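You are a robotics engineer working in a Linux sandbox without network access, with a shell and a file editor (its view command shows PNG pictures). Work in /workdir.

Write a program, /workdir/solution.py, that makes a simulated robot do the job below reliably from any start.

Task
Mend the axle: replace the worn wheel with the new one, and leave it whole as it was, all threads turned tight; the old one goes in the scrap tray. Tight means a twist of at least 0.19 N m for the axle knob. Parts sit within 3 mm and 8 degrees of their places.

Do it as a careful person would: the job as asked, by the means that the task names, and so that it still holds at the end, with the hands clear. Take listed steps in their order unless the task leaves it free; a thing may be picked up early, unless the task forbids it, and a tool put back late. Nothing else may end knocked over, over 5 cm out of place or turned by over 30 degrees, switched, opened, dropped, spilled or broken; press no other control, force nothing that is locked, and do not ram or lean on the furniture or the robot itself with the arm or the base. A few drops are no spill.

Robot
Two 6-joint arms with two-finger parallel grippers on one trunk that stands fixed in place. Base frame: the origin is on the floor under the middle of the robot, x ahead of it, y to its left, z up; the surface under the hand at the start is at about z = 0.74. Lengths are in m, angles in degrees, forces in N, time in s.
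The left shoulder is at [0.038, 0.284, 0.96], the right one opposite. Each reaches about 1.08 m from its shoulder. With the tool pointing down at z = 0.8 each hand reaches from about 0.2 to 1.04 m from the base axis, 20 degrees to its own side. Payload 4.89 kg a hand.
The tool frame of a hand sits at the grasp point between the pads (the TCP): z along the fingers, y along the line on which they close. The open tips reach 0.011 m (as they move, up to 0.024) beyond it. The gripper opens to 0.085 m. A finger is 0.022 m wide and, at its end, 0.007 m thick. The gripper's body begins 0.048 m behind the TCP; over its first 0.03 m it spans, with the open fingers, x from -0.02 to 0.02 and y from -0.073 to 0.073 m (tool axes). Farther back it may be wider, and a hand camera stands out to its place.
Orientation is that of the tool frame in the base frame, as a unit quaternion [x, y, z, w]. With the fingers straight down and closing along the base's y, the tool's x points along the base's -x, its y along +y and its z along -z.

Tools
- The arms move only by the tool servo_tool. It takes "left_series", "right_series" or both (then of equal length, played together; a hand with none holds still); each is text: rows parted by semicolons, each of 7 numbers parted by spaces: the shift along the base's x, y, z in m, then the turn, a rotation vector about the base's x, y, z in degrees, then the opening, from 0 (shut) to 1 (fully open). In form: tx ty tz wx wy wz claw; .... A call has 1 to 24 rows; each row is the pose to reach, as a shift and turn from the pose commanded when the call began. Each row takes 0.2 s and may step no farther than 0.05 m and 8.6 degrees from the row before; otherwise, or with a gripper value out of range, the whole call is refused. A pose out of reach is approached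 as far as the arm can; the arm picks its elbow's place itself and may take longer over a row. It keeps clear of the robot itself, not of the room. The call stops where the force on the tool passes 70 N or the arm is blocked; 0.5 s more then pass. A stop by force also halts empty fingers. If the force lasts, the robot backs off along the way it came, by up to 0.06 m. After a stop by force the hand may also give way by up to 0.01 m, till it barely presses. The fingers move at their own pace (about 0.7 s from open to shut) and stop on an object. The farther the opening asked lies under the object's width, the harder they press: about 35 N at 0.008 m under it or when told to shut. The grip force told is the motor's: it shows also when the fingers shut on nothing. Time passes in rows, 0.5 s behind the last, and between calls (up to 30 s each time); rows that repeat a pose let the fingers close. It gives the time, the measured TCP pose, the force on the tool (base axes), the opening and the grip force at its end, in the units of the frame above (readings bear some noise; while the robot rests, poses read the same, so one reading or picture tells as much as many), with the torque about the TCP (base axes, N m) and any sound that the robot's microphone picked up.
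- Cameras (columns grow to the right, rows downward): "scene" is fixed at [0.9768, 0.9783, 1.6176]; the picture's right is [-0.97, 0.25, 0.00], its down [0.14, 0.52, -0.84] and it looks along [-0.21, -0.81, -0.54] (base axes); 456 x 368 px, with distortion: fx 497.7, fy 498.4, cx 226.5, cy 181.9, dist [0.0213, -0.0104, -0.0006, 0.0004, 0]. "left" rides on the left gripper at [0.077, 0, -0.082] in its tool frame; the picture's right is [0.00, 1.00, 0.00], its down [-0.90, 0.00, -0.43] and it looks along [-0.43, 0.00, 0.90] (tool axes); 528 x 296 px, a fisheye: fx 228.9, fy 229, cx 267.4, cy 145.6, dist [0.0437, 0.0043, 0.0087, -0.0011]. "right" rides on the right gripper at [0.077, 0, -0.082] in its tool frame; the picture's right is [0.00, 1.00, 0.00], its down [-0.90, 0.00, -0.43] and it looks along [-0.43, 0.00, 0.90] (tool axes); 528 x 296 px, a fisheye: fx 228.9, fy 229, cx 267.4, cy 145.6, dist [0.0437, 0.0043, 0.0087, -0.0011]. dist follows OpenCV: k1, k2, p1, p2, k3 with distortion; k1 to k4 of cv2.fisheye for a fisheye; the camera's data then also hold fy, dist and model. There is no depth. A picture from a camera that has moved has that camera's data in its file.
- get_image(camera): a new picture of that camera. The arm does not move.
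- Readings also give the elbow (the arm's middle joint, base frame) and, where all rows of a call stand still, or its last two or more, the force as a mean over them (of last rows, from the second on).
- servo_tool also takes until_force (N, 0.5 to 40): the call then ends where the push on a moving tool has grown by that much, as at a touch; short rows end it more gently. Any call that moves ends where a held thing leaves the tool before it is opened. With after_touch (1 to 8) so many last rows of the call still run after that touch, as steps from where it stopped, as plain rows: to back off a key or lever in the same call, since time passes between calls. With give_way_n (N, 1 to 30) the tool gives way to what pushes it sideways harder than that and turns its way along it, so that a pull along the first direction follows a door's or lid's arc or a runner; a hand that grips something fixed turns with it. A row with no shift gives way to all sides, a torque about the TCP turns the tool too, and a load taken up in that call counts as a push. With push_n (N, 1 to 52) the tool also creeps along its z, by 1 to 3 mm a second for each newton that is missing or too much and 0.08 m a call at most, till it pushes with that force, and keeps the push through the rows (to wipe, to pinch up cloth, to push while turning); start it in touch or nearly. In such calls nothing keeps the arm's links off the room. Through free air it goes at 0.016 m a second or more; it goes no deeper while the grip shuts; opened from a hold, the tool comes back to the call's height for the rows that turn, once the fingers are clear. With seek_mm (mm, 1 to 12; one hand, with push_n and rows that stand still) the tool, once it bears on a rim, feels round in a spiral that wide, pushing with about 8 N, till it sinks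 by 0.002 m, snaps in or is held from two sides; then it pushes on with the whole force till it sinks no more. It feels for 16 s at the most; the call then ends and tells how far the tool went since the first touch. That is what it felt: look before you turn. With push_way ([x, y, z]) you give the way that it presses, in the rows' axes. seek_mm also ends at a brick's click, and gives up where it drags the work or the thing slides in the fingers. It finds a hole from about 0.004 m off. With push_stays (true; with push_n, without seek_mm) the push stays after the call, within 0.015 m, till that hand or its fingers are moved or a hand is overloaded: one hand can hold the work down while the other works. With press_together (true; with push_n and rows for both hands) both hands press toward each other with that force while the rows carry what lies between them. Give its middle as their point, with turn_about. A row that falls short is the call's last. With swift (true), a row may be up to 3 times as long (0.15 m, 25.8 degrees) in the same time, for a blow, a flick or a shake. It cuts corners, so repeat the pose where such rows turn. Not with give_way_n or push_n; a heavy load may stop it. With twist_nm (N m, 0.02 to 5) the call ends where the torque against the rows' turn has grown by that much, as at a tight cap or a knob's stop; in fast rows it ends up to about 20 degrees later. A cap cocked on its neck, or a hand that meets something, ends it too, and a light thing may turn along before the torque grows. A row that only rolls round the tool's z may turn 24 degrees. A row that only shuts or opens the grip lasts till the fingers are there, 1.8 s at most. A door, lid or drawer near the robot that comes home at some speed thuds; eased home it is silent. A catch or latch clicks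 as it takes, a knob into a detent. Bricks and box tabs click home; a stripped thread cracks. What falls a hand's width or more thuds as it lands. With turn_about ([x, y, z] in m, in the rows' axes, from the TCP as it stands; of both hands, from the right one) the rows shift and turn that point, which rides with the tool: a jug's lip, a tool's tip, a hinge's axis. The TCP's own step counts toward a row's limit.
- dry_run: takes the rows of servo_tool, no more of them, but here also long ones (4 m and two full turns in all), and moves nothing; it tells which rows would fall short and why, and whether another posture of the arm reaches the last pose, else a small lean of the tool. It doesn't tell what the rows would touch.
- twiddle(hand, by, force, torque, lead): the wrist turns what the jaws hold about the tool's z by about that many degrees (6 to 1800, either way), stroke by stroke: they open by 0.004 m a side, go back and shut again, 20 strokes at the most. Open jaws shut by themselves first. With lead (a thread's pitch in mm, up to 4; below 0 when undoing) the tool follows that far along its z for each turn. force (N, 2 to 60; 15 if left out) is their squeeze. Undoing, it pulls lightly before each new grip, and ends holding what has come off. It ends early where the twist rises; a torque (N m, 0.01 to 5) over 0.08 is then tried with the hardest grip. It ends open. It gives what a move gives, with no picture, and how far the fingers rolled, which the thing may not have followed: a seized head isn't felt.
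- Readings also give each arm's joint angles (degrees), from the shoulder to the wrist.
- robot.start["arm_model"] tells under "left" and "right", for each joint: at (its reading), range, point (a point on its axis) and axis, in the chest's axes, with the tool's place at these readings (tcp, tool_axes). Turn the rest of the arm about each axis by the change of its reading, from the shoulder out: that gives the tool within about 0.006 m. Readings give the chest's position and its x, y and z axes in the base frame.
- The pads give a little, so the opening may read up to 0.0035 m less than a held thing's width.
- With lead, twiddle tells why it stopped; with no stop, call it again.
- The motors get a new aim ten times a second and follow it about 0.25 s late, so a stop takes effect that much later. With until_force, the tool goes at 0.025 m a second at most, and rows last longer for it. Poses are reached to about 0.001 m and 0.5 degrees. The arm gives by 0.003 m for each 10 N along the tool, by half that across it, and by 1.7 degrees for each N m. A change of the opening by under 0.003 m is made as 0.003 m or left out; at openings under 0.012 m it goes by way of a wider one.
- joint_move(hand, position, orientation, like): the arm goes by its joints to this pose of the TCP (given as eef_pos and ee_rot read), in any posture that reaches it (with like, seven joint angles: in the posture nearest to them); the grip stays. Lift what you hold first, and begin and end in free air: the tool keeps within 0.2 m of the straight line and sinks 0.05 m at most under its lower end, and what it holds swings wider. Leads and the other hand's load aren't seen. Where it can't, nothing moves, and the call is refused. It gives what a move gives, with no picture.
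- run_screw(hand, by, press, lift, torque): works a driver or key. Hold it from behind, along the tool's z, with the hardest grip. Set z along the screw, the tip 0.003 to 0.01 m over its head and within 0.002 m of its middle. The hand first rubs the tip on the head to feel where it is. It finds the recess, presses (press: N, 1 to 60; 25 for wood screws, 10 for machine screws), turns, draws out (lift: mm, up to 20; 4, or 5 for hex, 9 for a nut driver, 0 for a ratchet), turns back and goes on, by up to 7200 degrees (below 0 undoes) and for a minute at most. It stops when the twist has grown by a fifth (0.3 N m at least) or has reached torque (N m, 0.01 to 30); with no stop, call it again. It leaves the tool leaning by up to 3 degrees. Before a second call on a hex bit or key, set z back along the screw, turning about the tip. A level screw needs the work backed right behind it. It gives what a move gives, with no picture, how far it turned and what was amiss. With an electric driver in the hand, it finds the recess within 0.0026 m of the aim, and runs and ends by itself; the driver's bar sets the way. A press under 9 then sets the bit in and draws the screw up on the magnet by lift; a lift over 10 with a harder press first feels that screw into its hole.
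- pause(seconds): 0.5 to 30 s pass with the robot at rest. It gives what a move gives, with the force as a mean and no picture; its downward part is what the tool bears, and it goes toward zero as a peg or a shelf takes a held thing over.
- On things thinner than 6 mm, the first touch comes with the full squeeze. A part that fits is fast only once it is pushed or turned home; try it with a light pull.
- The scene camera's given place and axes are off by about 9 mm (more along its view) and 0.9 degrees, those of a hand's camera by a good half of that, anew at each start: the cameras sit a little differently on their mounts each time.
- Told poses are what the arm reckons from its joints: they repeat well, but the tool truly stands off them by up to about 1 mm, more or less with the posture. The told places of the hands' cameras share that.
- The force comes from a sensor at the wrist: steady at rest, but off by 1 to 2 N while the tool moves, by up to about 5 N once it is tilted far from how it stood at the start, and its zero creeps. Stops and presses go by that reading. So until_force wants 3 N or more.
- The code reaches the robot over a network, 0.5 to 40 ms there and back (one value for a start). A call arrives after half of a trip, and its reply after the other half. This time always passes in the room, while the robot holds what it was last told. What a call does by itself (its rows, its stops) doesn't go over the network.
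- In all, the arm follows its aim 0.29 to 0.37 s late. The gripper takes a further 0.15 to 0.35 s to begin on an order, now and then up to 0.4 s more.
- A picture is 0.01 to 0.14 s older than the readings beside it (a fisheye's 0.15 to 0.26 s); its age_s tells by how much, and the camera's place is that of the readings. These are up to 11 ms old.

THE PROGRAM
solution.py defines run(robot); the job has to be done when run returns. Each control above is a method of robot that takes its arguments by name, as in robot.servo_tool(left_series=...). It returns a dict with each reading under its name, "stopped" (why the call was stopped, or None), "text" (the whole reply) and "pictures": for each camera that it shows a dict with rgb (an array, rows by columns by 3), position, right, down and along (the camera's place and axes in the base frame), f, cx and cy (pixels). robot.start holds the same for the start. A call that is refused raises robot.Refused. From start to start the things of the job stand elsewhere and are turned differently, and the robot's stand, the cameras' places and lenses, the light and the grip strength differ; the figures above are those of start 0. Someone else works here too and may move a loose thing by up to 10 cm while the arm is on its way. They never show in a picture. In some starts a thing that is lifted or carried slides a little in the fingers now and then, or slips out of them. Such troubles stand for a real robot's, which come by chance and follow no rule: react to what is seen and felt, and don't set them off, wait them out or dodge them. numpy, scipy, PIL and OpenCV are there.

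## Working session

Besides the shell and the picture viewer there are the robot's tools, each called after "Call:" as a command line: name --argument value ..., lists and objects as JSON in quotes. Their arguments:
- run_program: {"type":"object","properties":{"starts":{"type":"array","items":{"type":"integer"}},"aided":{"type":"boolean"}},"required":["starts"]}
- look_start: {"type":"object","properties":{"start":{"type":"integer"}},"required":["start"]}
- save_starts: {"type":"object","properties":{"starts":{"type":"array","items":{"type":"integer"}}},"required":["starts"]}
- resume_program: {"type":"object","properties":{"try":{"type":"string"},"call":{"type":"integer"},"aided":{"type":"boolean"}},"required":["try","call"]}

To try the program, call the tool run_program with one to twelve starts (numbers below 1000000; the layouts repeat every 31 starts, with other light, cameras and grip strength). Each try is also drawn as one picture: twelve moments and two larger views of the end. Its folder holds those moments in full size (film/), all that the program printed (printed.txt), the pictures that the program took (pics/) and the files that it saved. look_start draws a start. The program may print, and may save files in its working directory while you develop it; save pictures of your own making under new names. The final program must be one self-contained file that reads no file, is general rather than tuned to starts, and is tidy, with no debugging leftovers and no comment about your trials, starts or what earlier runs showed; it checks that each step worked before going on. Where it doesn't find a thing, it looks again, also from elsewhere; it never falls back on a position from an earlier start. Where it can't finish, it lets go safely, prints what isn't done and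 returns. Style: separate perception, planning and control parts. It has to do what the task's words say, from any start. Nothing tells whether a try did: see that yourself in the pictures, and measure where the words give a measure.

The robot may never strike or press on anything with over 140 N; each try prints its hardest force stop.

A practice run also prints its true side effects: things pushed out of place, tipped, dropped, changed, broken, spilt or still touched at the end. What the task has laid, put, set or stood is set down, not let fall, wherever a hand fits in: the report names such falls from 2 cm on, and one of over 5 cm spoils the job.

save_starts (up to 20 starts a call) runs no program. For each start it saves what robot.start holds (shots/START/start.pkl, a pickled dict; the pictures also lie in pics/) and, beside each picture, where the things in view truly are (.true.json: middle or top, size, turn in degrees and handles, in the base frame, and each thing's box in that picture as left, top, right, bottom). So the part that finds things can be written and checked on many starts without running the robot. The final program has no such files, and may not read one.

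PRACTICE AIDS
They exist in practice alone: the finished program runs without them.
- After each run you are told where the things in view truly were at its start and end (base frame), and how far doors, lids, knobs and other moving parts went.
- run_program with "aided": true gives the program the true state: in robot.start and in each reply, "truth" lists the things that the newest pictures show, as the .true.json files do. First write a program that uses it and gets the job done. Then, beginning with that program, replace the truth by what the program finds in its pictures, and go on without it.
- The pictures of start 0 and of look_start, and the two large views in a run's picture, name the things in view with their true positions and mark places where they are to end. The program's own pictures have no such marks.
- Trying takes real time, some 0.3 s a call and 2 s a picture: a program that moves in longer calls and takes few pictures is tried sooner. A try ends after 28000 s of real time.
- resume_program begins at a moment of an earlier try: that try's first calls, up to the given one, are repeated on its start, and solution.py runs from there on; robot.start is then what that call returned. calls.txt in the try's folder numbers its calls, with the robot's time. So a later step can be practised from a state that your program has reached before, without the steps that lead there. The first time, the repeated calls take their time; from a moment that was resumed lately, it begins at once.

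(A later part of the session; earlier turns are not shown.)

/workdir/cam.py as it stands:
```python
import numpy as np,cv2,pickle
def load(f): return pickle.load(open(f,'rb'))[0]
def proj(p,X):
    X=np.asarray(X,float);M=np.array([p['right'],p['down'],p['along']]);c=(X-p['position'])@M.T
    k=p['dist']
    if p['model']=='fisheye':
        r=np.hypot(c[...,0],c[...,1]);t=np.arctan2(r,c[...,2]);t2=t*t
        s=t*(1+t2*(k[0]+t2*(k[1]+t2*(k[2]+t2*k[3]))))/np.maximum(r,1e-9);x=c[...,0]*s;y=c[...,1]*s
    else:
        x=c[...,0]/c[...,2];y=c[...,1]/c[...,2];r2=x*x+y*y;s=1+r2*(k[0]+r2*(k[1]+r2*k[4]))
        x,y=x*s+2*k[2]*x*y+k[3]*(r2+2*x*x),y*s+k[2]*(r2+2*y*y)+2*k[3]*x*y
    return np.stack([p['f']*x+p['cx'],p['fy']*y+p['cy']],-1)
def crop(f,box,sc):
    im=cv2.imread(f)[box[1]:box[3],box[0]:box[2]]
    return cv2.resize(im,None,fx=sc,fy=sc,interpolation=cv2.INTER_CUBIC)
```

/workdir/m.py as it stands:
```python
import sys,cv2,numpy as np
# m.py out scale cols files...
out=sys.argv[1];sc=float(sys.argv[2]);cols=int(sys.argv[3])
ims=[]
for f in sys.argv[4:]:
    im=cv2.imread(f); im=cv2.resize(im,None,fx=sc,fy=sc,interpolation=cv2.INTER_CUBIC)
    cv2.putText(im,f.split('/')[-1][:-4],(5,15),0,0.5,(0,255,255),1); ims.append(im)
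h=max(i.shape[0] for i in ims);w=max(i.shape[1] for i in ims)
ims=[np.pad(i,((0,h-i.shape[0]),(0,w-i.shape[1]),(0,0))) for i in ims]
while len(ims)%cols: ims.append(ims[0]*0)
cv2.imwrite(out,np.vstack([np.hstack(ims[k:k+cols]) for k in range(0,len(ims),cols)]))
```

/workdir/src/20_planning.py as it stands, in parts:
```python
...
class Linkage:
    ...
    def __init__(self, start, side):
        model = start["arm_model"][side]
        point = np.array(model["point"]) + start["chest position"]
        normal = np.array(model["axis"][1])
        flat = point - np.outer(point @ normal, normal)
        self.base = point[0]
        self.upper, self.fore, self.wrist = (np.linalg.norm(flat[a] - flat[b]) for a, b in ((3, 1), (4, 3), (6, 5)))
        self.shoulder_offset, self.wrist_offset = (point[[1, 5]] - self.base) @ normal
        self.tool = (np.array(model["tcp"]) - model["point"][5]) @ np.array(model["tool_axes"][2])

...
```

View /workdir/start0/pics/000_scene.png

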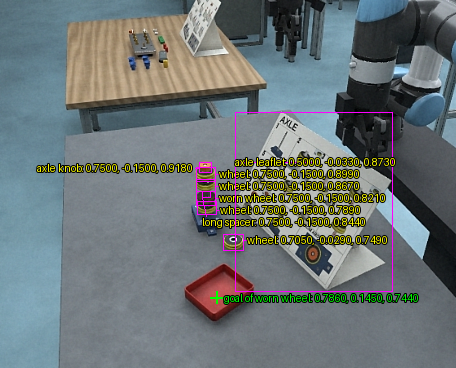

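```bash
cd /workdir && python3 m.py v/a.png 1 3 runs/003_start5/a_above.png runs/003_start5/a_near.png runs/003_start5/a_side.png runs/003_start5/a_leaf0.png runs/006_start5/d_w3_at.png runs/006_start5/d_w3_lift.png runs/006_start5/d_w2_above.png runs/006_start5/d_w2_lift.png runs/006_start5/d_ls_lift.png runs/006_start5/d_worn_lift.png runs/006_start5/d_ss_lift.png runs/006_start5/d_all.png; cat runs/009_start5/solution.py; cat runs/009_start5/printed.txt | cut -c1-330 | head -60
```

```text
import numpy as np, cv2, pickle, time
from scipy.spatial.transform import Rotation as Rot
DOWN=Rot.from_quat([0,1,0,0])
def ori(yaw=0,pitch=0):
    # pitch>0: fingers lean forward (toward +x before yaw)
    return Rot.from_euler('z',yaw,degrees=True)*Rot.from_euler('y',-pitch,degrees=True)*DOWN
class Arm:
    def __init__(s,robot,side):
        s.r=robot;s.side=side;s.last=robot.start;s.claw=min(1,robot.start[side+'_width']/0.085);s.n=0
    @property
    def p(s): return np.array(s.last[s.side+'_eef_pos'])
    @property
    def R(s): return Rot.from_quat(s.last[s.side+'_ee_rot'])
    def rows(s,rows,**kw):
        t='; '.join(' '.join('%.5f'%v for v in r) for r in rows)
        s.last=s.r.servo_tool(**{s.side+'_series':t},**kw)
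        return s.last
    def go(s,p=None,R=None,claw=None,step=0.04,rstep=8,**kw):
        if claw is not None: s.claw=claw
        p=s.p if p is None else np.array(p,float); R=s.R if R is None else R
        while True:
            d=p-s.p; w=(R*s.R.inv()).as_rotvec(degrees=True)
            n=max(1,int(np.ceil(max(np.linalg.norm(d)/step,np.linalg.norm(w)/rstep))))
            m=min(n,24)
            r=s.rows([[*(d*k/n),*(w*k/n),s.claw] for k in range(1,m+1)],**kw)
            if n<=24 or r['stopped']: return r
    def pic(s,name,cam=None):
        r=s.r.get_image(camera=cam or s.side)
        p=r['pictures'][cam or s.side]
        pickle.dump((p,{k:v for k,v in r.items() if k!='pictures'}),open(name+'.pkl','wb'))
        cv2.imwrite(name+'.png',p['rgb'][:,:,::-1])
        return p
def brief(r,side,tag=''):
    first=[l for l in r['text'].split('\n') if not any(l.startswith(k) for k in ('t:','left_','right_','chest','left joints','right joints'))]
    print(tag,'t',r['t'],'p',r[side+'_eef_pos'],'F',r[side+'_ft_force'],'T',r[side+'_wrist_torque'],'w',r[side+'_width'],'g',r[side+'_grasp_force'],[f[:150] for f in first])
def tr(r,*names):
    for t in r.get('truth',[]):
        if t['name'] in names: print('    ',t['name'],t.get('centre'),t['yaw'],t.get('tilt'))
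def tip(w): return 0.011+np.sqrt(0.0575**2-(w/2-0.0055)**2)-0.044
def grasp_pose(xy,zb,w,yaw,pitch,gap=0.002):
    th=np.radians(pitch);R=ori(yaw,pitch)
    low=0.011*np.sin(th)+tip(w)*np.cos(th)
    h=(tip(w)*np.sin(th)-0.011*np.cos(th)+0.003) if pitch else 0
    f=np.array([np.cos(np.radians(yaw)),np.sin(np.radians(yaw)),0])
    return np.array([xy[0],xy[1],zb+gap+low])-h*f,R
def run(robot):
    L=Arm(robot,'left'); L.last=robot.pause(seconds=0.5); L.claw=0.04/0.085
    A=np.array((0.6,0.2)); B=lambda r,t:brief(r,'left',t)
    def pick(xy,w,yaw,pitch,name):
        p,R=grasp_pose(xy,0.74,w,yaw,pitch)
        L.go([p[0],p[1],0.97],R,claw=(w+0.02)/0.085); L.go(p+[0,0,0.06],R); L.pic('e_%s_over'%name); L.go(p+[0,0,0.003],R); L.go(p,R); L.pic('e_%s_at'%name)
        B(L.go(claw=(w-0.012)/0.085),'grip'); L.pic('e_%s_grip'%name)
        L.go([p[0],p[1],0.97],R)
    def seat(w):
        B(L.go(L.p-[0,0,0.05],step=0.005,until_force=6),'seat')
        L.go(claw=(w+0.016)/0.085); L.go([*L.p[:2],0.97])
    seat(0.052)
    for name,zb,w,yaw,pitch,spot,off in (('ls',0.83,0.022,-45,35,(0.6,0.47),(0.002,-0.002)),('w2',0.858,0.052,-45,35,(0.701,0.359),(0,0)),('ss',0.876,0.022,0,0,(0.5,0.45),(0.003,0)),('w3',0.89,0.052,0,0,(0.6,0.36),(0.001,0)),('knob',0.909,0.034,0,0,(0.5,0.359),(0.001,0.001))):
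        pick(spot,w,yaw,pitch,name)
        p,R=grasp_pose(A+off,0.927,w,yaw,pitch); L.go([p[0],p[1],0.97],R); L.go(p,R); L.pic('e_%s_pre'%name)
        B(L.rows([[0,0,0,0,0,0,L.claw]]*3,push_n=6,seek_mm=5,push_way=[0,0,-1]),'seek '+name)
        print('bottom',0.927+L.p[2]-p[2],np.round((L.p-p)[:2]*1000,1))
        if name!='knob': seat(w)
    L.pic('e_knob_on')
seat t 448.0 p [0.5962, 0.2046, 0.8377] F [-0.4, -0.5, 1.0] T [0.19, 0.05, 0.1] w 0.0511 g 34.3 ["stopped in row 10 (left hand): the force on the tool changed by as much as was asked; the commanded pose now lies on the row's line, as far along as t"]
grip t 457.8 p [0.5939, 0.4758, 0.7685] F [0.7, -0.6, 1.5] T [0.23, 0.14, 0.09] w 0.0218 g 36.0 []
seek ls t 472.8 p [0.5943, 0.2055, 0.8798] F [-0.2, 0.0, 1.3] T [0.15, 0.04, 0.1] w 0.0218 g 35.6 ['the left tool went since the first touch: [-0.002, 0.0021, -0.0725]']
bottom 0.8516374018435892 [-2.1  1.9]
seat t 474.7 p [0.5948, 0.2056, 0.8585] F [-0.2, -0.8, 2.4] T [0.22, 0.11, 0.08] w 0.0218 g 35.5 ["stopped in row 7 (left hand): the force on the tool changed by as much as was asked; the commanded pose now lies on the row's line, as far along as th"]
grip t 484.2 p [0.6962, 0.3635, 0.765] F [0.4, -0.1, 1.3] T [0.13, 0.08, 0.06] w 0.0511 g 35.6 []
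seek w2 t 500.3 p [0.596, 0.2052, 0.8828] F [0.4, -1.9, 1.7] T [0.18, 0.03, 0.11] w 0.0511 g 35.6 ['the left tool went since the first touch: [0.0003, 0.0011, 0.0]', 'stopped in row 3 (left hand): it sank and bears again, or is held from two sides; the commanded pose is now the measured one']
bottom 0.8575165967769713 [0.2 1. ]
seat t 501.3 p [0.5961, 0.2051, 0.8827] F [0.5, -0.9, 2.1] T [0.16, 0.05, 0.09] w 0.0511 g 35.3 ["stopped in row 3 (left hand): the force on the tool changed by as much as was asked; the commanded pose now lies on the row's line, as far along as th"]
grip t 511.2 p [0.5005, 0.4497, 0.7663] F [0.0, 0.3, 0.5] T [-0.06, -0.01, 0.05] w 0.0211 g 34.8 []
seek ss t 524.1 p [0.601, 0.2006, 0.9025] F [0.0, 1.0, 1.4] T [-0.14, 0.02, 0.03] w 0.0204 g 31.9 ['the left tool went since the first touch: [-0.0009, 0.0001, -0.0313]', 'stopped in row 3 (left hand): it sank and bears again, or is held from two sides; the commanded pose is now the measured one']
bottom 0.8762636479149831 [-2.   0.6]
seat t 525.1 p [0.6011, 0.2006, 0.9021] F [0.0, 0.9, 1.3] T [-0.16, 0.0, 0.03] w 0.0204 g 32.8 ["stopped in row 3 (left hand): the force on the tool changed by as much as was asked; the commanded pose now lies on the row's line, as far along as th"]
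grip t 535.1 p [0.6003, 0.3599, 0.7628] F [0.4, 0.1, 0.9] T [-0.05, 0.04, 0.04] w 0.0522 g 36.0 []
seek w3 t 550.0 p [0.6016, 0.2008, 0.9125] F [-1.1, 0.2, 0.6] T [-0.06, -0.02, 0.02] w 0.0522 g 35.6 ['the left tool went since the first touch: [0.0, 0.0002, 0.0001]', 'stopped in row 3 (left hand): it sank and bears again, or is held from two sides; the commanded pose is now the measured one']
bottom 0.8897784959257469 [0.6 0.8]
seat t 551.0 p [0.6016, 0.2008, 0.9125] F [-0.4, -0.1, 1.1] T [-0.04, 0.0, 0.01] w 0.0522 g 35.6 ["stopped in row 3 (left hand): the force on the tool changed by as much as was asked; the commanded pose now lies on the row's line, as far along as th"]
grip t 560.0 p [0.5003, 0.359, 0.7656] F [0.2, 0.5, 0.4] T [-0.07, 0.03, 0.05] w 0.0333 g 36.2 []
seek knob t 570.9 p [0.6006, 0.2005, 0.9437] F [0.3, 1.0, 0.7] T [-0.14, 0.02, 0.03] w 0.0333 g 35.6 ['the left tool went since the first touch: [-0.0001, -0.0001, 0.0]', 'stopped in row 3 (left hand): it sank and bears again, or is held from two sides; the commanded pose is now the measured one']
bottom 0.9183617359159869 [-0.4 -0.5]
```

View /workdir/v/a.png

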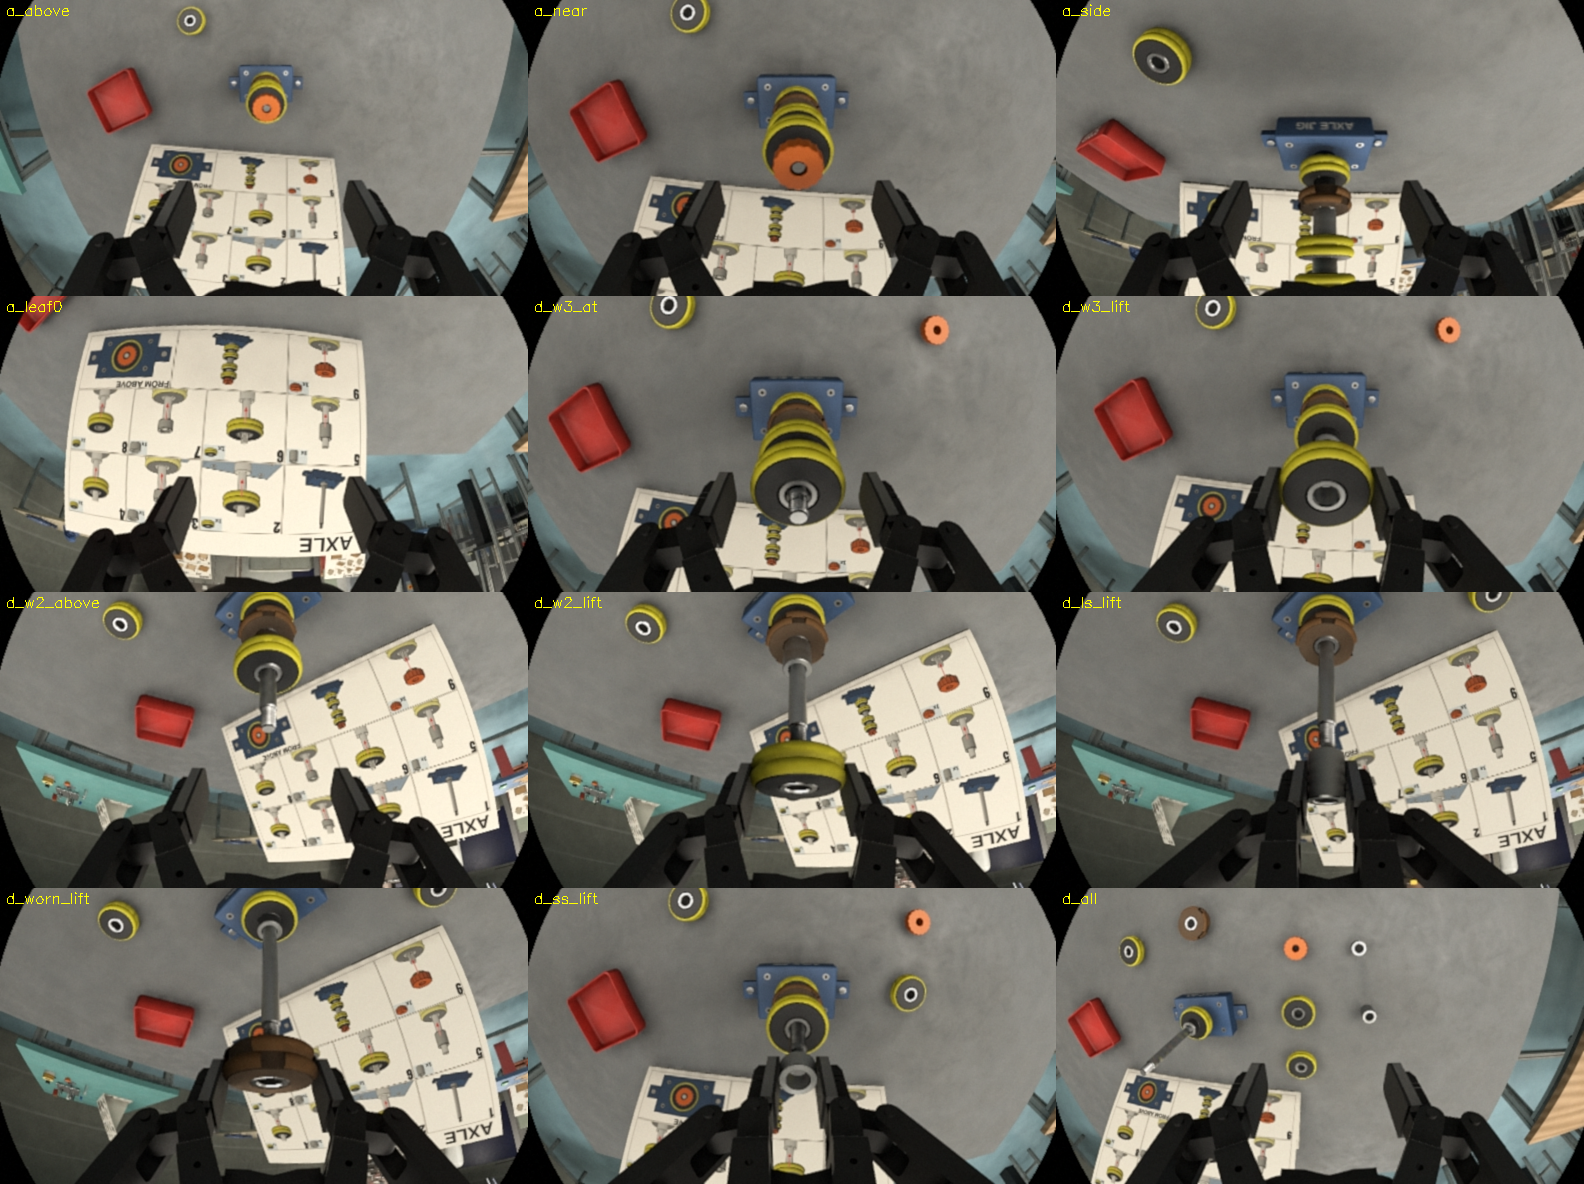

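```bash
cd /workdir && python3 - <<'E'
s=open('src/20_planning.py').read()
s=s.replace('''        self.upper, self.fore, self.wrist = (np.linalg.norm(flat[a] - flat[b]) for a, b in ((3, 1), (4, 3), (6, 5)))
''','''        self.upper, self.fore = np.linalg.norm(flat[[3, 4]] - flat[[1, 3]], axis=1)
        self.wrist = abs((point[6] - point[5]) @ model["axis"][5])
''')
open('src/20_planning.py','w').write(s)
E
python3 t_plan.py; python3 -c "
import pickle,numpy as np
for i,l in pickle.load(open('/workdir/layouts.pkl','rb')).items(): print(i,{k:np.round(v,2).tolist() for k,v in l.items()})"
```

```text
0 r knob  99/33 worn  53/17 | new 35  21/ 4 0  27/25 oth  29/ 5  30/23 | tray 35  -9/ 0 0 -42/ 0 oth   0/ 0   7/ 7
1 r knob  99/34 worn  53/19 | new 35 -15/ 0 0 -285/ 0 oth  29/ 7 -302/ 0 | tray 35  -5/ 0 0 -202/ 0 oth   0/ 0   7/ 8
2 r knob  51/34 worn  53/ 7 | new 35   3/ 0 0 -421/ 0 oth  29/ 5 -387/ 0 | tray 35 -66/ 0 0 -411/ 0 oth   0/ 0   7/ 6
3 l knob  99/34 worn  53/23 | new 35  29/23 0  36/34 oth  29/23  36/34 | tray 35   0/ 0 0 -68/ 0 oth   0/ 0   8/ 3
4 l knob  99/33 worn  53/21 | new 35  29/27 0  36/33 oth  29/26  36/33 | tray 35   0/ 0 0 -422/ 0 oth   0/ 0   7/ 7
5 l knob  99/33 worn  53/33 | new 35  29/27 0  36/34 oth  29/30  36/34 | tray 35   0/ 0 0   7/ 8 oth   0/ 0   7/ 8
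6 l knob  99/34 worn  53/23 | new 35   9/ 1 0   6/27 oth   9/ 2 -155/ 0 | tray 35   0/ 0 0   7/ 6 oth   0/ 0   7/ 8
7 l knob  99/33 worn  53/32 | new 35  29/33 0  36/33 oth  29/32  36/34 | tray 35   0/ 0 0   8/ 4 oth   0/ 0   8/ 4
8 r knob  99/34 worn  53/11 | new 35 -21/ 0 0 -146/ 0 oth  19/ 2  36/34 | tray 35 -56/ 0 0 -352/ 0 oth   0/ 0   8/ 6
9 l knob  52/34 worn  53/18 | new 35  16/ 3 0 -310/ 0 oth  29/13 -44/ 0 | tray 35   0/ 0 0   8/ 3 oth   0/ 0   8/ 4
10 l knob  99/34 worn  53/32 | new 35  29/32 0  36/34 oth  29/33  36/33 | tray 35   0/ 0 0   7/ 7 oth   0/ 0   7/ 7
11 l knob  99/33 worn  53/29 | new 35  29/20 0  36/33 oth  29/28  36/34 | tray 35   0/ 0 0 -342/ 0 oth   0/ 0   6/ 8
12 l knob  99/34 worn  53/32 | new 35  29/17 0  14/12 oth  29/17  14/10 | tray 35   0/ 0 0   7/ 8 oth   0/ 0   7/ 8
13 l knob  99/33 worn  53/25 | new 35  29/25 0  36/30 oth  29/25  36/32 | tray 35   0/ 0 0 -31/ 0 oth   0/ 0   7/ 8
14 l knob  99/34 worn  53/32 | new 35  29/28 0  36/33 oth  29/30  36/34 | tray 35   0/ 0 0   6/ 8 oth   0/ 0   6/ 7
15 l knob  99/33 worn  53/29 | new 35  29/18 0  33/29 oth  29/18  33/29 | tray 35   0/ 0 0   7/ 8 oth   0/ 0   7/ 7
16 r knob  99/33 worn  53/17 | new 35  -7/ 0 0 -124/ 0 oth  29/13  36/34 | tray 35   0/ 0 0   1/ 0 oth   0/ 0   7/ 8
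17 l knob  99/34 worn  53/26 | new 35  29/22 0  29/30 oth  29/16  29/28 | tray 35   0/ 0 0   8/ 3 oth   0/ 0   8/ 4
18 r knob  99/34 worn  53/20 | new 35  29/ 6 0  36/33 oth  29/15  36/34 | tray 35 -26/ 0 0 -336/ 0 oth   0/ 0   8/ 3
19 r knob  99/34 worn  53/23 | new 35 -24/ 0 0 -302/ 0 oth  29/17  18/33 | tray 35   0/ 0 0   7/ 7 oth   0/ 0   7/ 8
20 l knob  99/34 worn  53/32 | new 35  29/25 0  36/34 oth  29/29  36/34 | tray 35   0/ 0 0   7/ 6 oth   0/ 0   7/ 8
21 l knob  99/33 worn  53/21 | new 35  29/18 0  36/33 oth  29/23  36/33 | tray 35 -102/ 0 0 -632/ 0 oth   0/ 0 -61/ 0
22 r knob  99/33 worn  53/12 | new 35   3/ 0 0 -31/ 0 oth  29/ 8  36/34 | tray 35   0/ 0 0 -17/ 0 oth   0/ 0   7/ 8
23 r knob  99/34 worn  22/ 5 | new 35 -66/ 0 0 -392/ 0 oth  29/15  36/33 | tray 35 -27/ 0 0 -16/ 0 oth   0/ 0   8/ 4
24 l knob  99/33 worn  53/32 | new 35  29/13 0  25/33 oth  29/21  36/33 | tray 35   0/ 0 0   8/ 4 oth   0/ 0   8/ 6
25 l knob  99/33 worn  53/29 | new 35  29/26 0  36/30 oth  29/27  36/32 | tray 35   0/ 0 0 -41/ 0 oth   0/ 0   8/ 3
26 l knob  99/34 worn  53/32 | new 35  29/20 0  36/34 oth  29/24  36/34 | tray 35   0/ 0 0   8/ 3 oth   0/ 0   8/ 3
27 l knob  99/34 worn  53/30 | new 35  29/18 0  36/34 oth  29/18  36/34 | tray 35   0/ 0 0   8/ 3 oth   0/ 0   8/ 4
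28 r knob  99/34 worn  53/16 | new 35  17/ 3 0  14/29 oth  11/ 2 -493/ 0 | tray 35 -15/ 0 0 -189/ 0 oth   0/ 0   8/ 4
29 r knob  99/33 worn  53/10 | new 35 -10/ 0 0 -123/ 0 oth   9/ 3 -357/ 0 | tray 35 -43/ 0 0 -242/ 0 oth   0/ 0   8/ 3
30 l knob  99/33 worn  53/32 | new 35  29/26 0  36/33 oth  29/24  36/34 | tray 35   0/ 0 0   8/ 4 oth   0/ 0   8/ 6
{'base': array([0.0603, 0.4199, 0.9599]), 'upper': np.float64(0.4249931880864701), 'fore': np.float64(0.3919871680997191), 'wrist': np.float64(0.0999039), 'shoulder_offset': np.float64(-0.13803739999999998), 'wrist_offset': np.float64(-0.13400833999999998), 'tool': np.float64(0.24205385)} {'base': array([ 0.0603, -0.4201,  0.9599]), 'upper': np.float64(0.42498160300301235), 'fore': np.float64(0.3919888391267506), 'wrist': np.float64(0.10002506999999998), 'shoulder_offset': np.float64(0.1380534), 'wrist_offset': np.float64(0.13393454999999996), 'tool': np.float64(0.24206865000000002)}
0 {'axle': [0.75, -0.15], 'leaflet': [0.5, -0.03, 106.0], 'tray': [0.79, 0.14, 28.0], 'wheel': [0.7, -0.03, 0.75]}
1 {'axle': [0.85, -0.2], 'leaflet': [0.55, -0.3, 101.0], 'tray': [0.84, 0.15, 68.0], 'wheel': [0.96, -0.0, 0.75]}
2 {'axle': [0.85, -0.05], 'leaflet': [0.62, -0.02, 89.0], 'tray': [0.83, 0.24, 121.0], 'wheel': [0.99, 0.01, 0.75]}
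3 {'axle': [0.8, 0.1], 'leaflet': [1.14, 0.16, -81.0], 'tray': [0.85, -0.08, -114.0], 'wheel': [0.68, 0.0, 0.75]}
4 {'axle': [0.85, 0.15], 'leaflet': [1.27, 0.13, -69.0], 'tray': [0.91, -0.14, -62.0], 'wheel': [0.7, 0.07, 0.75]}
5 {'axle': [0.6, 0.2], 'leaflet': [0.84, 0.14, -95.0], 'tray': [0.62, -0.12, -72.0], 'wheel': [0.48, 0.06, 0.75]}
6 {'axle': [0.8, 0.1], 'leaflet': [1.11, 0.11, -84.0], 'tray': [0.73, -0.11, -91.0], 'wheel': [0.9, 0.04, 0.75]}
7 {'axle': [0.6, 0.1], 'leaflet': [0.96, 0.16, -67.0], 'tray': [0.61, -0.1, -174.0], 'wheel': [0.38, -0.01, 0.75]}
8 {'axle': [0.85, -0.1], 'leaflet': [0.6, -0.1, 87.0], 'tray': [0.84, 0.21, 77.0], 'wheel': [0.88, 0.06, 0.75]}
9 {'axle': [0.85, 0.05], 'leaflet': [1.2, 0.11, -90.0], 'tray': [0.67, -0.15, -86.0], 'wheel': [0.92, -0.08, 0.75]}
10 {'axle': [0.65, 0.15], 'leaflet': [1.08, 0.18, -69.0], 'tray': [0.67, -0.12, -98.0], 'wheel': [0.48, -0.01, 0.75]}
11 {'axle': [0.75, 0.15], 'leaflet': [1.07, 0.18, -88.0], 'tray': [0.86, -0.18, -80.0], 'wheel': [0.7, -0.12, 0.75]}
12 {'axle': [0.65, 0.15], 'leaflet': [0.95, 0.08, -105.0], 'tray': [0.56, -0.08, -9.0], 'wheel': [0.56, 0.15, 0.75]}
13 {'axle': [0.75, 0.05], 'leaflet': [1.05, 0.09, -102.0], 'tray': [0.8, -0.13, -2.0], 'wheel': [0.64, 0.0, 0.75]}
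14 {'axle': [0.7, 0.1], 'leaflet': [0.99, 0.03, -93.0], 'tray': [0.79, -0.07, -100.0], 'wheel': [0.55, -0.02, 0.75]}
15 {'axle': [0.75, 0.15], 'leaflet': [1.0, 0.16, -95.0], 'tray': [0.69, -0.05, -51.0], 'wheel': [0.64, 0.13, 0.75]}
16 {'axle': [0.85, -0.15], 'leaflet': [0.56, -0.19, 94.0], 'tray': [0.73, 0.16, 79.0], 'wheel': [0.88, 0.05, 0.75]}
17 {'axle': [0.8, 0.2], 'leaflet': [1.06, 0.3, -70.0], 'tray': [0.73, -0.12, -86.0], 'wheel': [0.69, 0.21, 0.75]}
18 {'axle': [0.85, -0.1], 'leaflet': [0.52, -0.19, 87.0], 'tray': [0.82, 0.22, 126.0], 'wheel': [0.72, -0.02, 0.75]}
19 {'axle': [0.8, -0.1], 'leaflet': [0.48, -0.08, 87.0], 'tray': [0.71, 0.17, 81.0], 'wheel': [0.9, 0.1, 0.75]}
20 {'axle': [0.7, 0.1], 'leaflet': [0.99, 0.06, -104.0], 'tray': [0.78, -0.14, -89.0], 'wheel': [0.59, -0.0, 0.75]}
21 {'axle': [0.85, 0.15], 'leaflet': [1.2, 0.24, -86.0], 'tray': [0.96, -0.17, -61.0], 'wheel': [0.77, 0.02, 0.75]}
22 {'axle': [0.85, -0.15], 'leaflet': [0.58, -0.24, 72.0], 'tray': [0.68, 0.12, 71.0], 'wheel': [0.84, 0.05, 0.75]}
23 {'axle': [0.85, -0.1], 'leaflet': [0.64, -0.19, 109.0], 'tray': [0.71, 0.18, 65.0], 'wheel': [0.9, 0.16, 0.75]}
24 {'axle': [0.6, 0.1], 'leaflet': [0.88, 0.21, -104.0], 'tray': [0.46, -0.08, -167.0], 'wheel': [0.64, -0.08, 0.75]}
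25 {'axle': [0.75, 0.15], 'leaflet': [1.07, 0.16, -91.0], 'tray': [0.82, -0.11, -114.0], 'wheel': [0.64, 0.1, 0.75]}
26 {'axle': [0.65, 0.15], 'leaflet': [0.89, 0.11, -88.0], 'tray': [0.46, -0.11, -106.0], 'wheel': [0.54, 0.07, 0.75]}
27 {'axle': [0.7, 0.1], 'leaflet': [0.92, 0.29, -102.0], 'tray': [0.64, -0.21, -106.0], 'wheel': [0.64, -0.03, 0.75]}
28 {'axle': [0.8, -0.2], 'leaflet': [0.55, -0.24, 81.0], 'tray': [0.88, 0.09, 94.0], 'wheel': [0.92, -0.17, 0.75]}
29 {'axle': [0.85, -0.15], 'leaflet': [0.61, -0.11, 97.0], 'tray': [0.86, 0.14, 54.0], 'wheel': [0.94, -0.07, 0.75]}
30 {'axle': [0.6, 0.1], 'leaflet': [0.89, 0.22, -102.0], 'tray': [0.73, -0.15, -83.0], 'wheel': [0.55, -0.03, 0.75]}
```

```bash
cd /workdir && python3 - <<'E'
import cv2,numpy as np
from cam import crop
a=crop('runs/003_start5/a_near.png',(220,110,320,210),5)
b=crop('runs/005_start5/c_side.png',(200,96,340,296),2.5)
c=crop('runs/009_start5/e_knob_on.png',(210,140,330,260),500/120)
d=crop('runs/004_start5/b_1s.png',(200,96,340,296),2.5)
cv2.imwrite('v/a.png',np.hstack([a,b,c[:500],d]))
E
cat runs/010_start5/printed.txt | cut -c1-400; cat runs/011_start5/printed.txt | cut -c1-300; tail -5 runs/011_start5/calls.txt | cut -c1-200
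```

```text
tw t 626.0 p [0.5991, 0.2002, 0.942] F [0.3, 0.0, 0.2] T [0.0, 0.04, 0.05] w 0.0488 g 0.0 ['fingers rolled: 720.0', 'strokes: 6']
[-0.005, 1.0, 0.005, 0.004] 62.06777620315552
     axle knob [0.6, 0.2, 0.924] -75.0 0
tw t 682.9 p [0.5998, 0.2003, 0.9406] F [0.5, 0.0, 0.5] T [-0.01, 0.06, 0.02] w 0.0488 g 0.1 ['fingers rolled: 720.0', 'strokes: 6']
[-0.01, 1.0, 0.005, 0.005] 62.48304605484009
     axle knob [0.6, 0.2, 0.921] -74.0 0
tw t 747.1 p [0.5999, 0.2, 0.9391] F [1.2, 0.7, 0.2] T [-0.11, 0.18, 0.03] w 0.0492 g 0.2 ['fingers rolled: 700.0', 'strokes: 7', 'stopped: the twist at the wrist rose to the torque asked for']
[-0.025, 1.0, 0.012, 0.006] 67.47128963470459
     axle knob [0.6, 0.2, 0.918] -74.0 0
grip t 750.0 p [0.6007, 0.2003, 0.9337] F [1.6, 1.0, 1.1] T [-0.02, 0.09, 0.03] w 0.0329 g 35.2 []
roll t 751.2 p [0.6007, 0.2003, 0.9337] F [0.7, 0.4, 0.7] T [-0.04, 0.06, 0.03] w 0.0329 g 35.5 ['stopped in row 4 (left hand): the torque grew by the amount asked; the commanded pose is now the measured one']
[-1.79656112e+02 -1.14246603e-01 -1.79885066e+02]
undo
0.0 -0.33 [0.6, 0.6, 0.4] 0.0329 []
1.0 -0.33 [0.7, 0.4, 0.9] 0.0329 []
2.2 -0.32 [0.9, 0.5, 0.8] 0.0329 []
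3.2 -0.31 [1.0, 0.3, 0.7] 0.0329 []
4.2 -0.29 [0.5, 0.2, 0.8] 0.0329 []
5.2 -0.28 [0.7, 0.6, 0.5] 0.0329 []
6.2 -0.26 [0.8, 0.8, 0.7] 0.0329 []
7.2 -0.27 [0.9, 0.7, 0.9] 0.0329 []
12.2 -0.19 [0.6, 0.7, 0.8] 0.0329 []
17.4 -0.13 [0.5, 0.7, 0.6] 0.0329 []
22.4 -0.03 [0.6, 0.7, 1.0] 0.0329 []
27.4 -0.02 [0.7, 0.7, 0.6] 0.0329 []
tighten
24.0 0.07 [0.8, 0.0, 0.7] 0.0329 []
20.0 0.13 [0.3, 0.3, 0.6] 0.0329 []
16.0 0.17 [0.9, 0.0, 0.9] 0.0329 []
12.0 0.23 [0.2, 0.3, 0.5] 0.0329 []
8.1 0.28 [0.9, 0.0, 0.7] 0.0329 []
6.4 0.31 [0.7, 0.1, 0.7] 0.0329 []
4.4 0.35 [0.7, 0.2, 1.2] 0.0329 []
2.4 0.38 [0.5, 0.4, 1.1] 0.0329 []
0.5 0.39 [0.3, 0.1, 0.6] 0.0329 []
-1.4 0.37 [0.8, 0.4, 0.8] 0.0329 []
-3.4 0.38 [0.8, 0.2, 1.0] 0.0329 []
-4.8 0.74 [0.8, 0.3, 1.1] 0.0329 []
-6.7 0.85 [0.7, -0.1, 0.8] 0.0333 []
-9.3 0.66 [0.9, -0.1, 1.2] 0.0337 []
-11.4 0.53 [0.6, 0.5, 1.2] 0.0337 []
-13.3 0.56 [0.6, 0.5, 0.9] 0.0337 []
-15.4 0.52 [0.4, 0.1, 0.6] 0.034 []
-17.2 0.48 [0.7, 0.4, 0.6] 0.034 []
-19.6 0.44 [0.1, 0.1, 1.0] 0.034 []
-21.5 0.41 [0.3, 0.2, 0.8] 0.0337 []
-23.7 0.36 [1.3, -2.3, 1.1] 0.0337 []
-25.8 0.29 [0.7, -0.1, 1.0] 0.0337 []
-28.1 0.19 [0.3, -2.4, 1.0] 0.0333 []
-29.5 0.34 [0.5, -0.3, 1.0] 0.0333 []
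-31.3 0.45 [0.9, -0.3, 1.1] 0.0329 []
-33.1 0.61 [0.8, -0.4, 0.5] 0.0329 []
-34.9 0.76 [0.7, -0.1, 0.6] 0.0329 []
-36.6 0.86 [0.5, -0.2, 0.7] 0.0333 []
-39.2 0.66 [0.6, -0.5, 0.7] 0.0337 []
-41.3 0.63 [0.3, 0.3, 0.6] 0.0337 []
-43.1 0.59 [0.2, 0.2, 0.9] 0.0337 []
-45.3 0.53 [0.6, 0.3, 0.6] 0.034 []
-47.5 0.47 [0.3, 0.5, 1.0] 0.034 []
-49.4 0.45 [0.3, 0.4, 0.6] 0.034 []
-51.4 0.39 [0.7, 0.7, 0.7] 0.0337 []
-53.6 0.36 [0.6, 0.5, 0.6] 0.0337 []
-55.7 0.32 [0.8, 0.2, 0.6] 0.0337 []
-58.2 0.18 [-2.2, -0.5, 0.9] 0.0333 []
-59.6 0.35 [-0.1, -1.9, 0.9] 0.0333 []
-61.5 0.45 [-2.1, -1.9, 1.1] 0.0329 []
-63.1 0.6 [0.6, -2.1, 0.9] 0.0329 []
-64.8 0.74 [-2.1, -1.3, 1.6] 0.0333 []
-66.8 0.84 [-2.4, -2.7, 0.8] 0.0333 []
-69.0 0.64 [-2.2, -3.6, 0.3] 0.0337 []
-71.3 0.59 [-2.5, -0.2, 0.3] 0.0337 []
-73.4 0.58 [-1.7, -1.1, 0.6] 0.0337 []
-75.3 0.52 [-2.0, -0.6, 0.7] 0.034 []
-77.3 0.5 [-2.1, -1.0, 0.9] 0.034 []
-79.7 0.45 [-2.1, -0.8, 0.9] 0.034 []
-81.6 0.37 [-2.1, -1.7, 0.9] 0.0337 []
t: 806.8
left_eef_pos: [0.6002, 0.2003, 0.933]
left_ee_rot: [0.654, 0.757, -0.002, -0.001]
left_ft_force: [-2.1, -1.7, 0.9]
left_wrist_torque: [-0.1, 0.1, 0.37]
left_width: 0.0337
left_grasp_force: 35.9
left_joint angles: [8.8, 17.2, 0.0, 102.0, 119.0, 89.8, -72.9]
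left_elbow: [0.183, 0.394, 1.3661]
right_eef_pos: [0.4197, -0.2995, 1.0995]
right_ee_rot: [-0.001, 1.0, -0.001, -0.001]
right_ft_force: [0.0, 0.4, 0.3]
right_wrist_torque: [-0.04, -0.01, 0.01]
right_width: 0.0851
right_grasp_force: 0.1
right_joint angles: [-2.1, -18.6, 0.0, 111.7, 92.9, 90.1, -2.2]
right_elbow: [-0.0751, -0.4079, 1.363]
left joints allow a turn about the tool's z of: [100.0, -240.0]
chest position: [-0.0003, -0.0002, 0.9602]
chest axes: [[1.0, 0.0, 0.0001], [0.0, 1.0, 0.0001], [-0.0001, -0.0001, 1.0]]
339 803.3 s servo_tool
340 804.1 s servo_tool
341 805.0 s servo_tool
342 805.9 s servo_tool
343 806.8 s servo_tool
```

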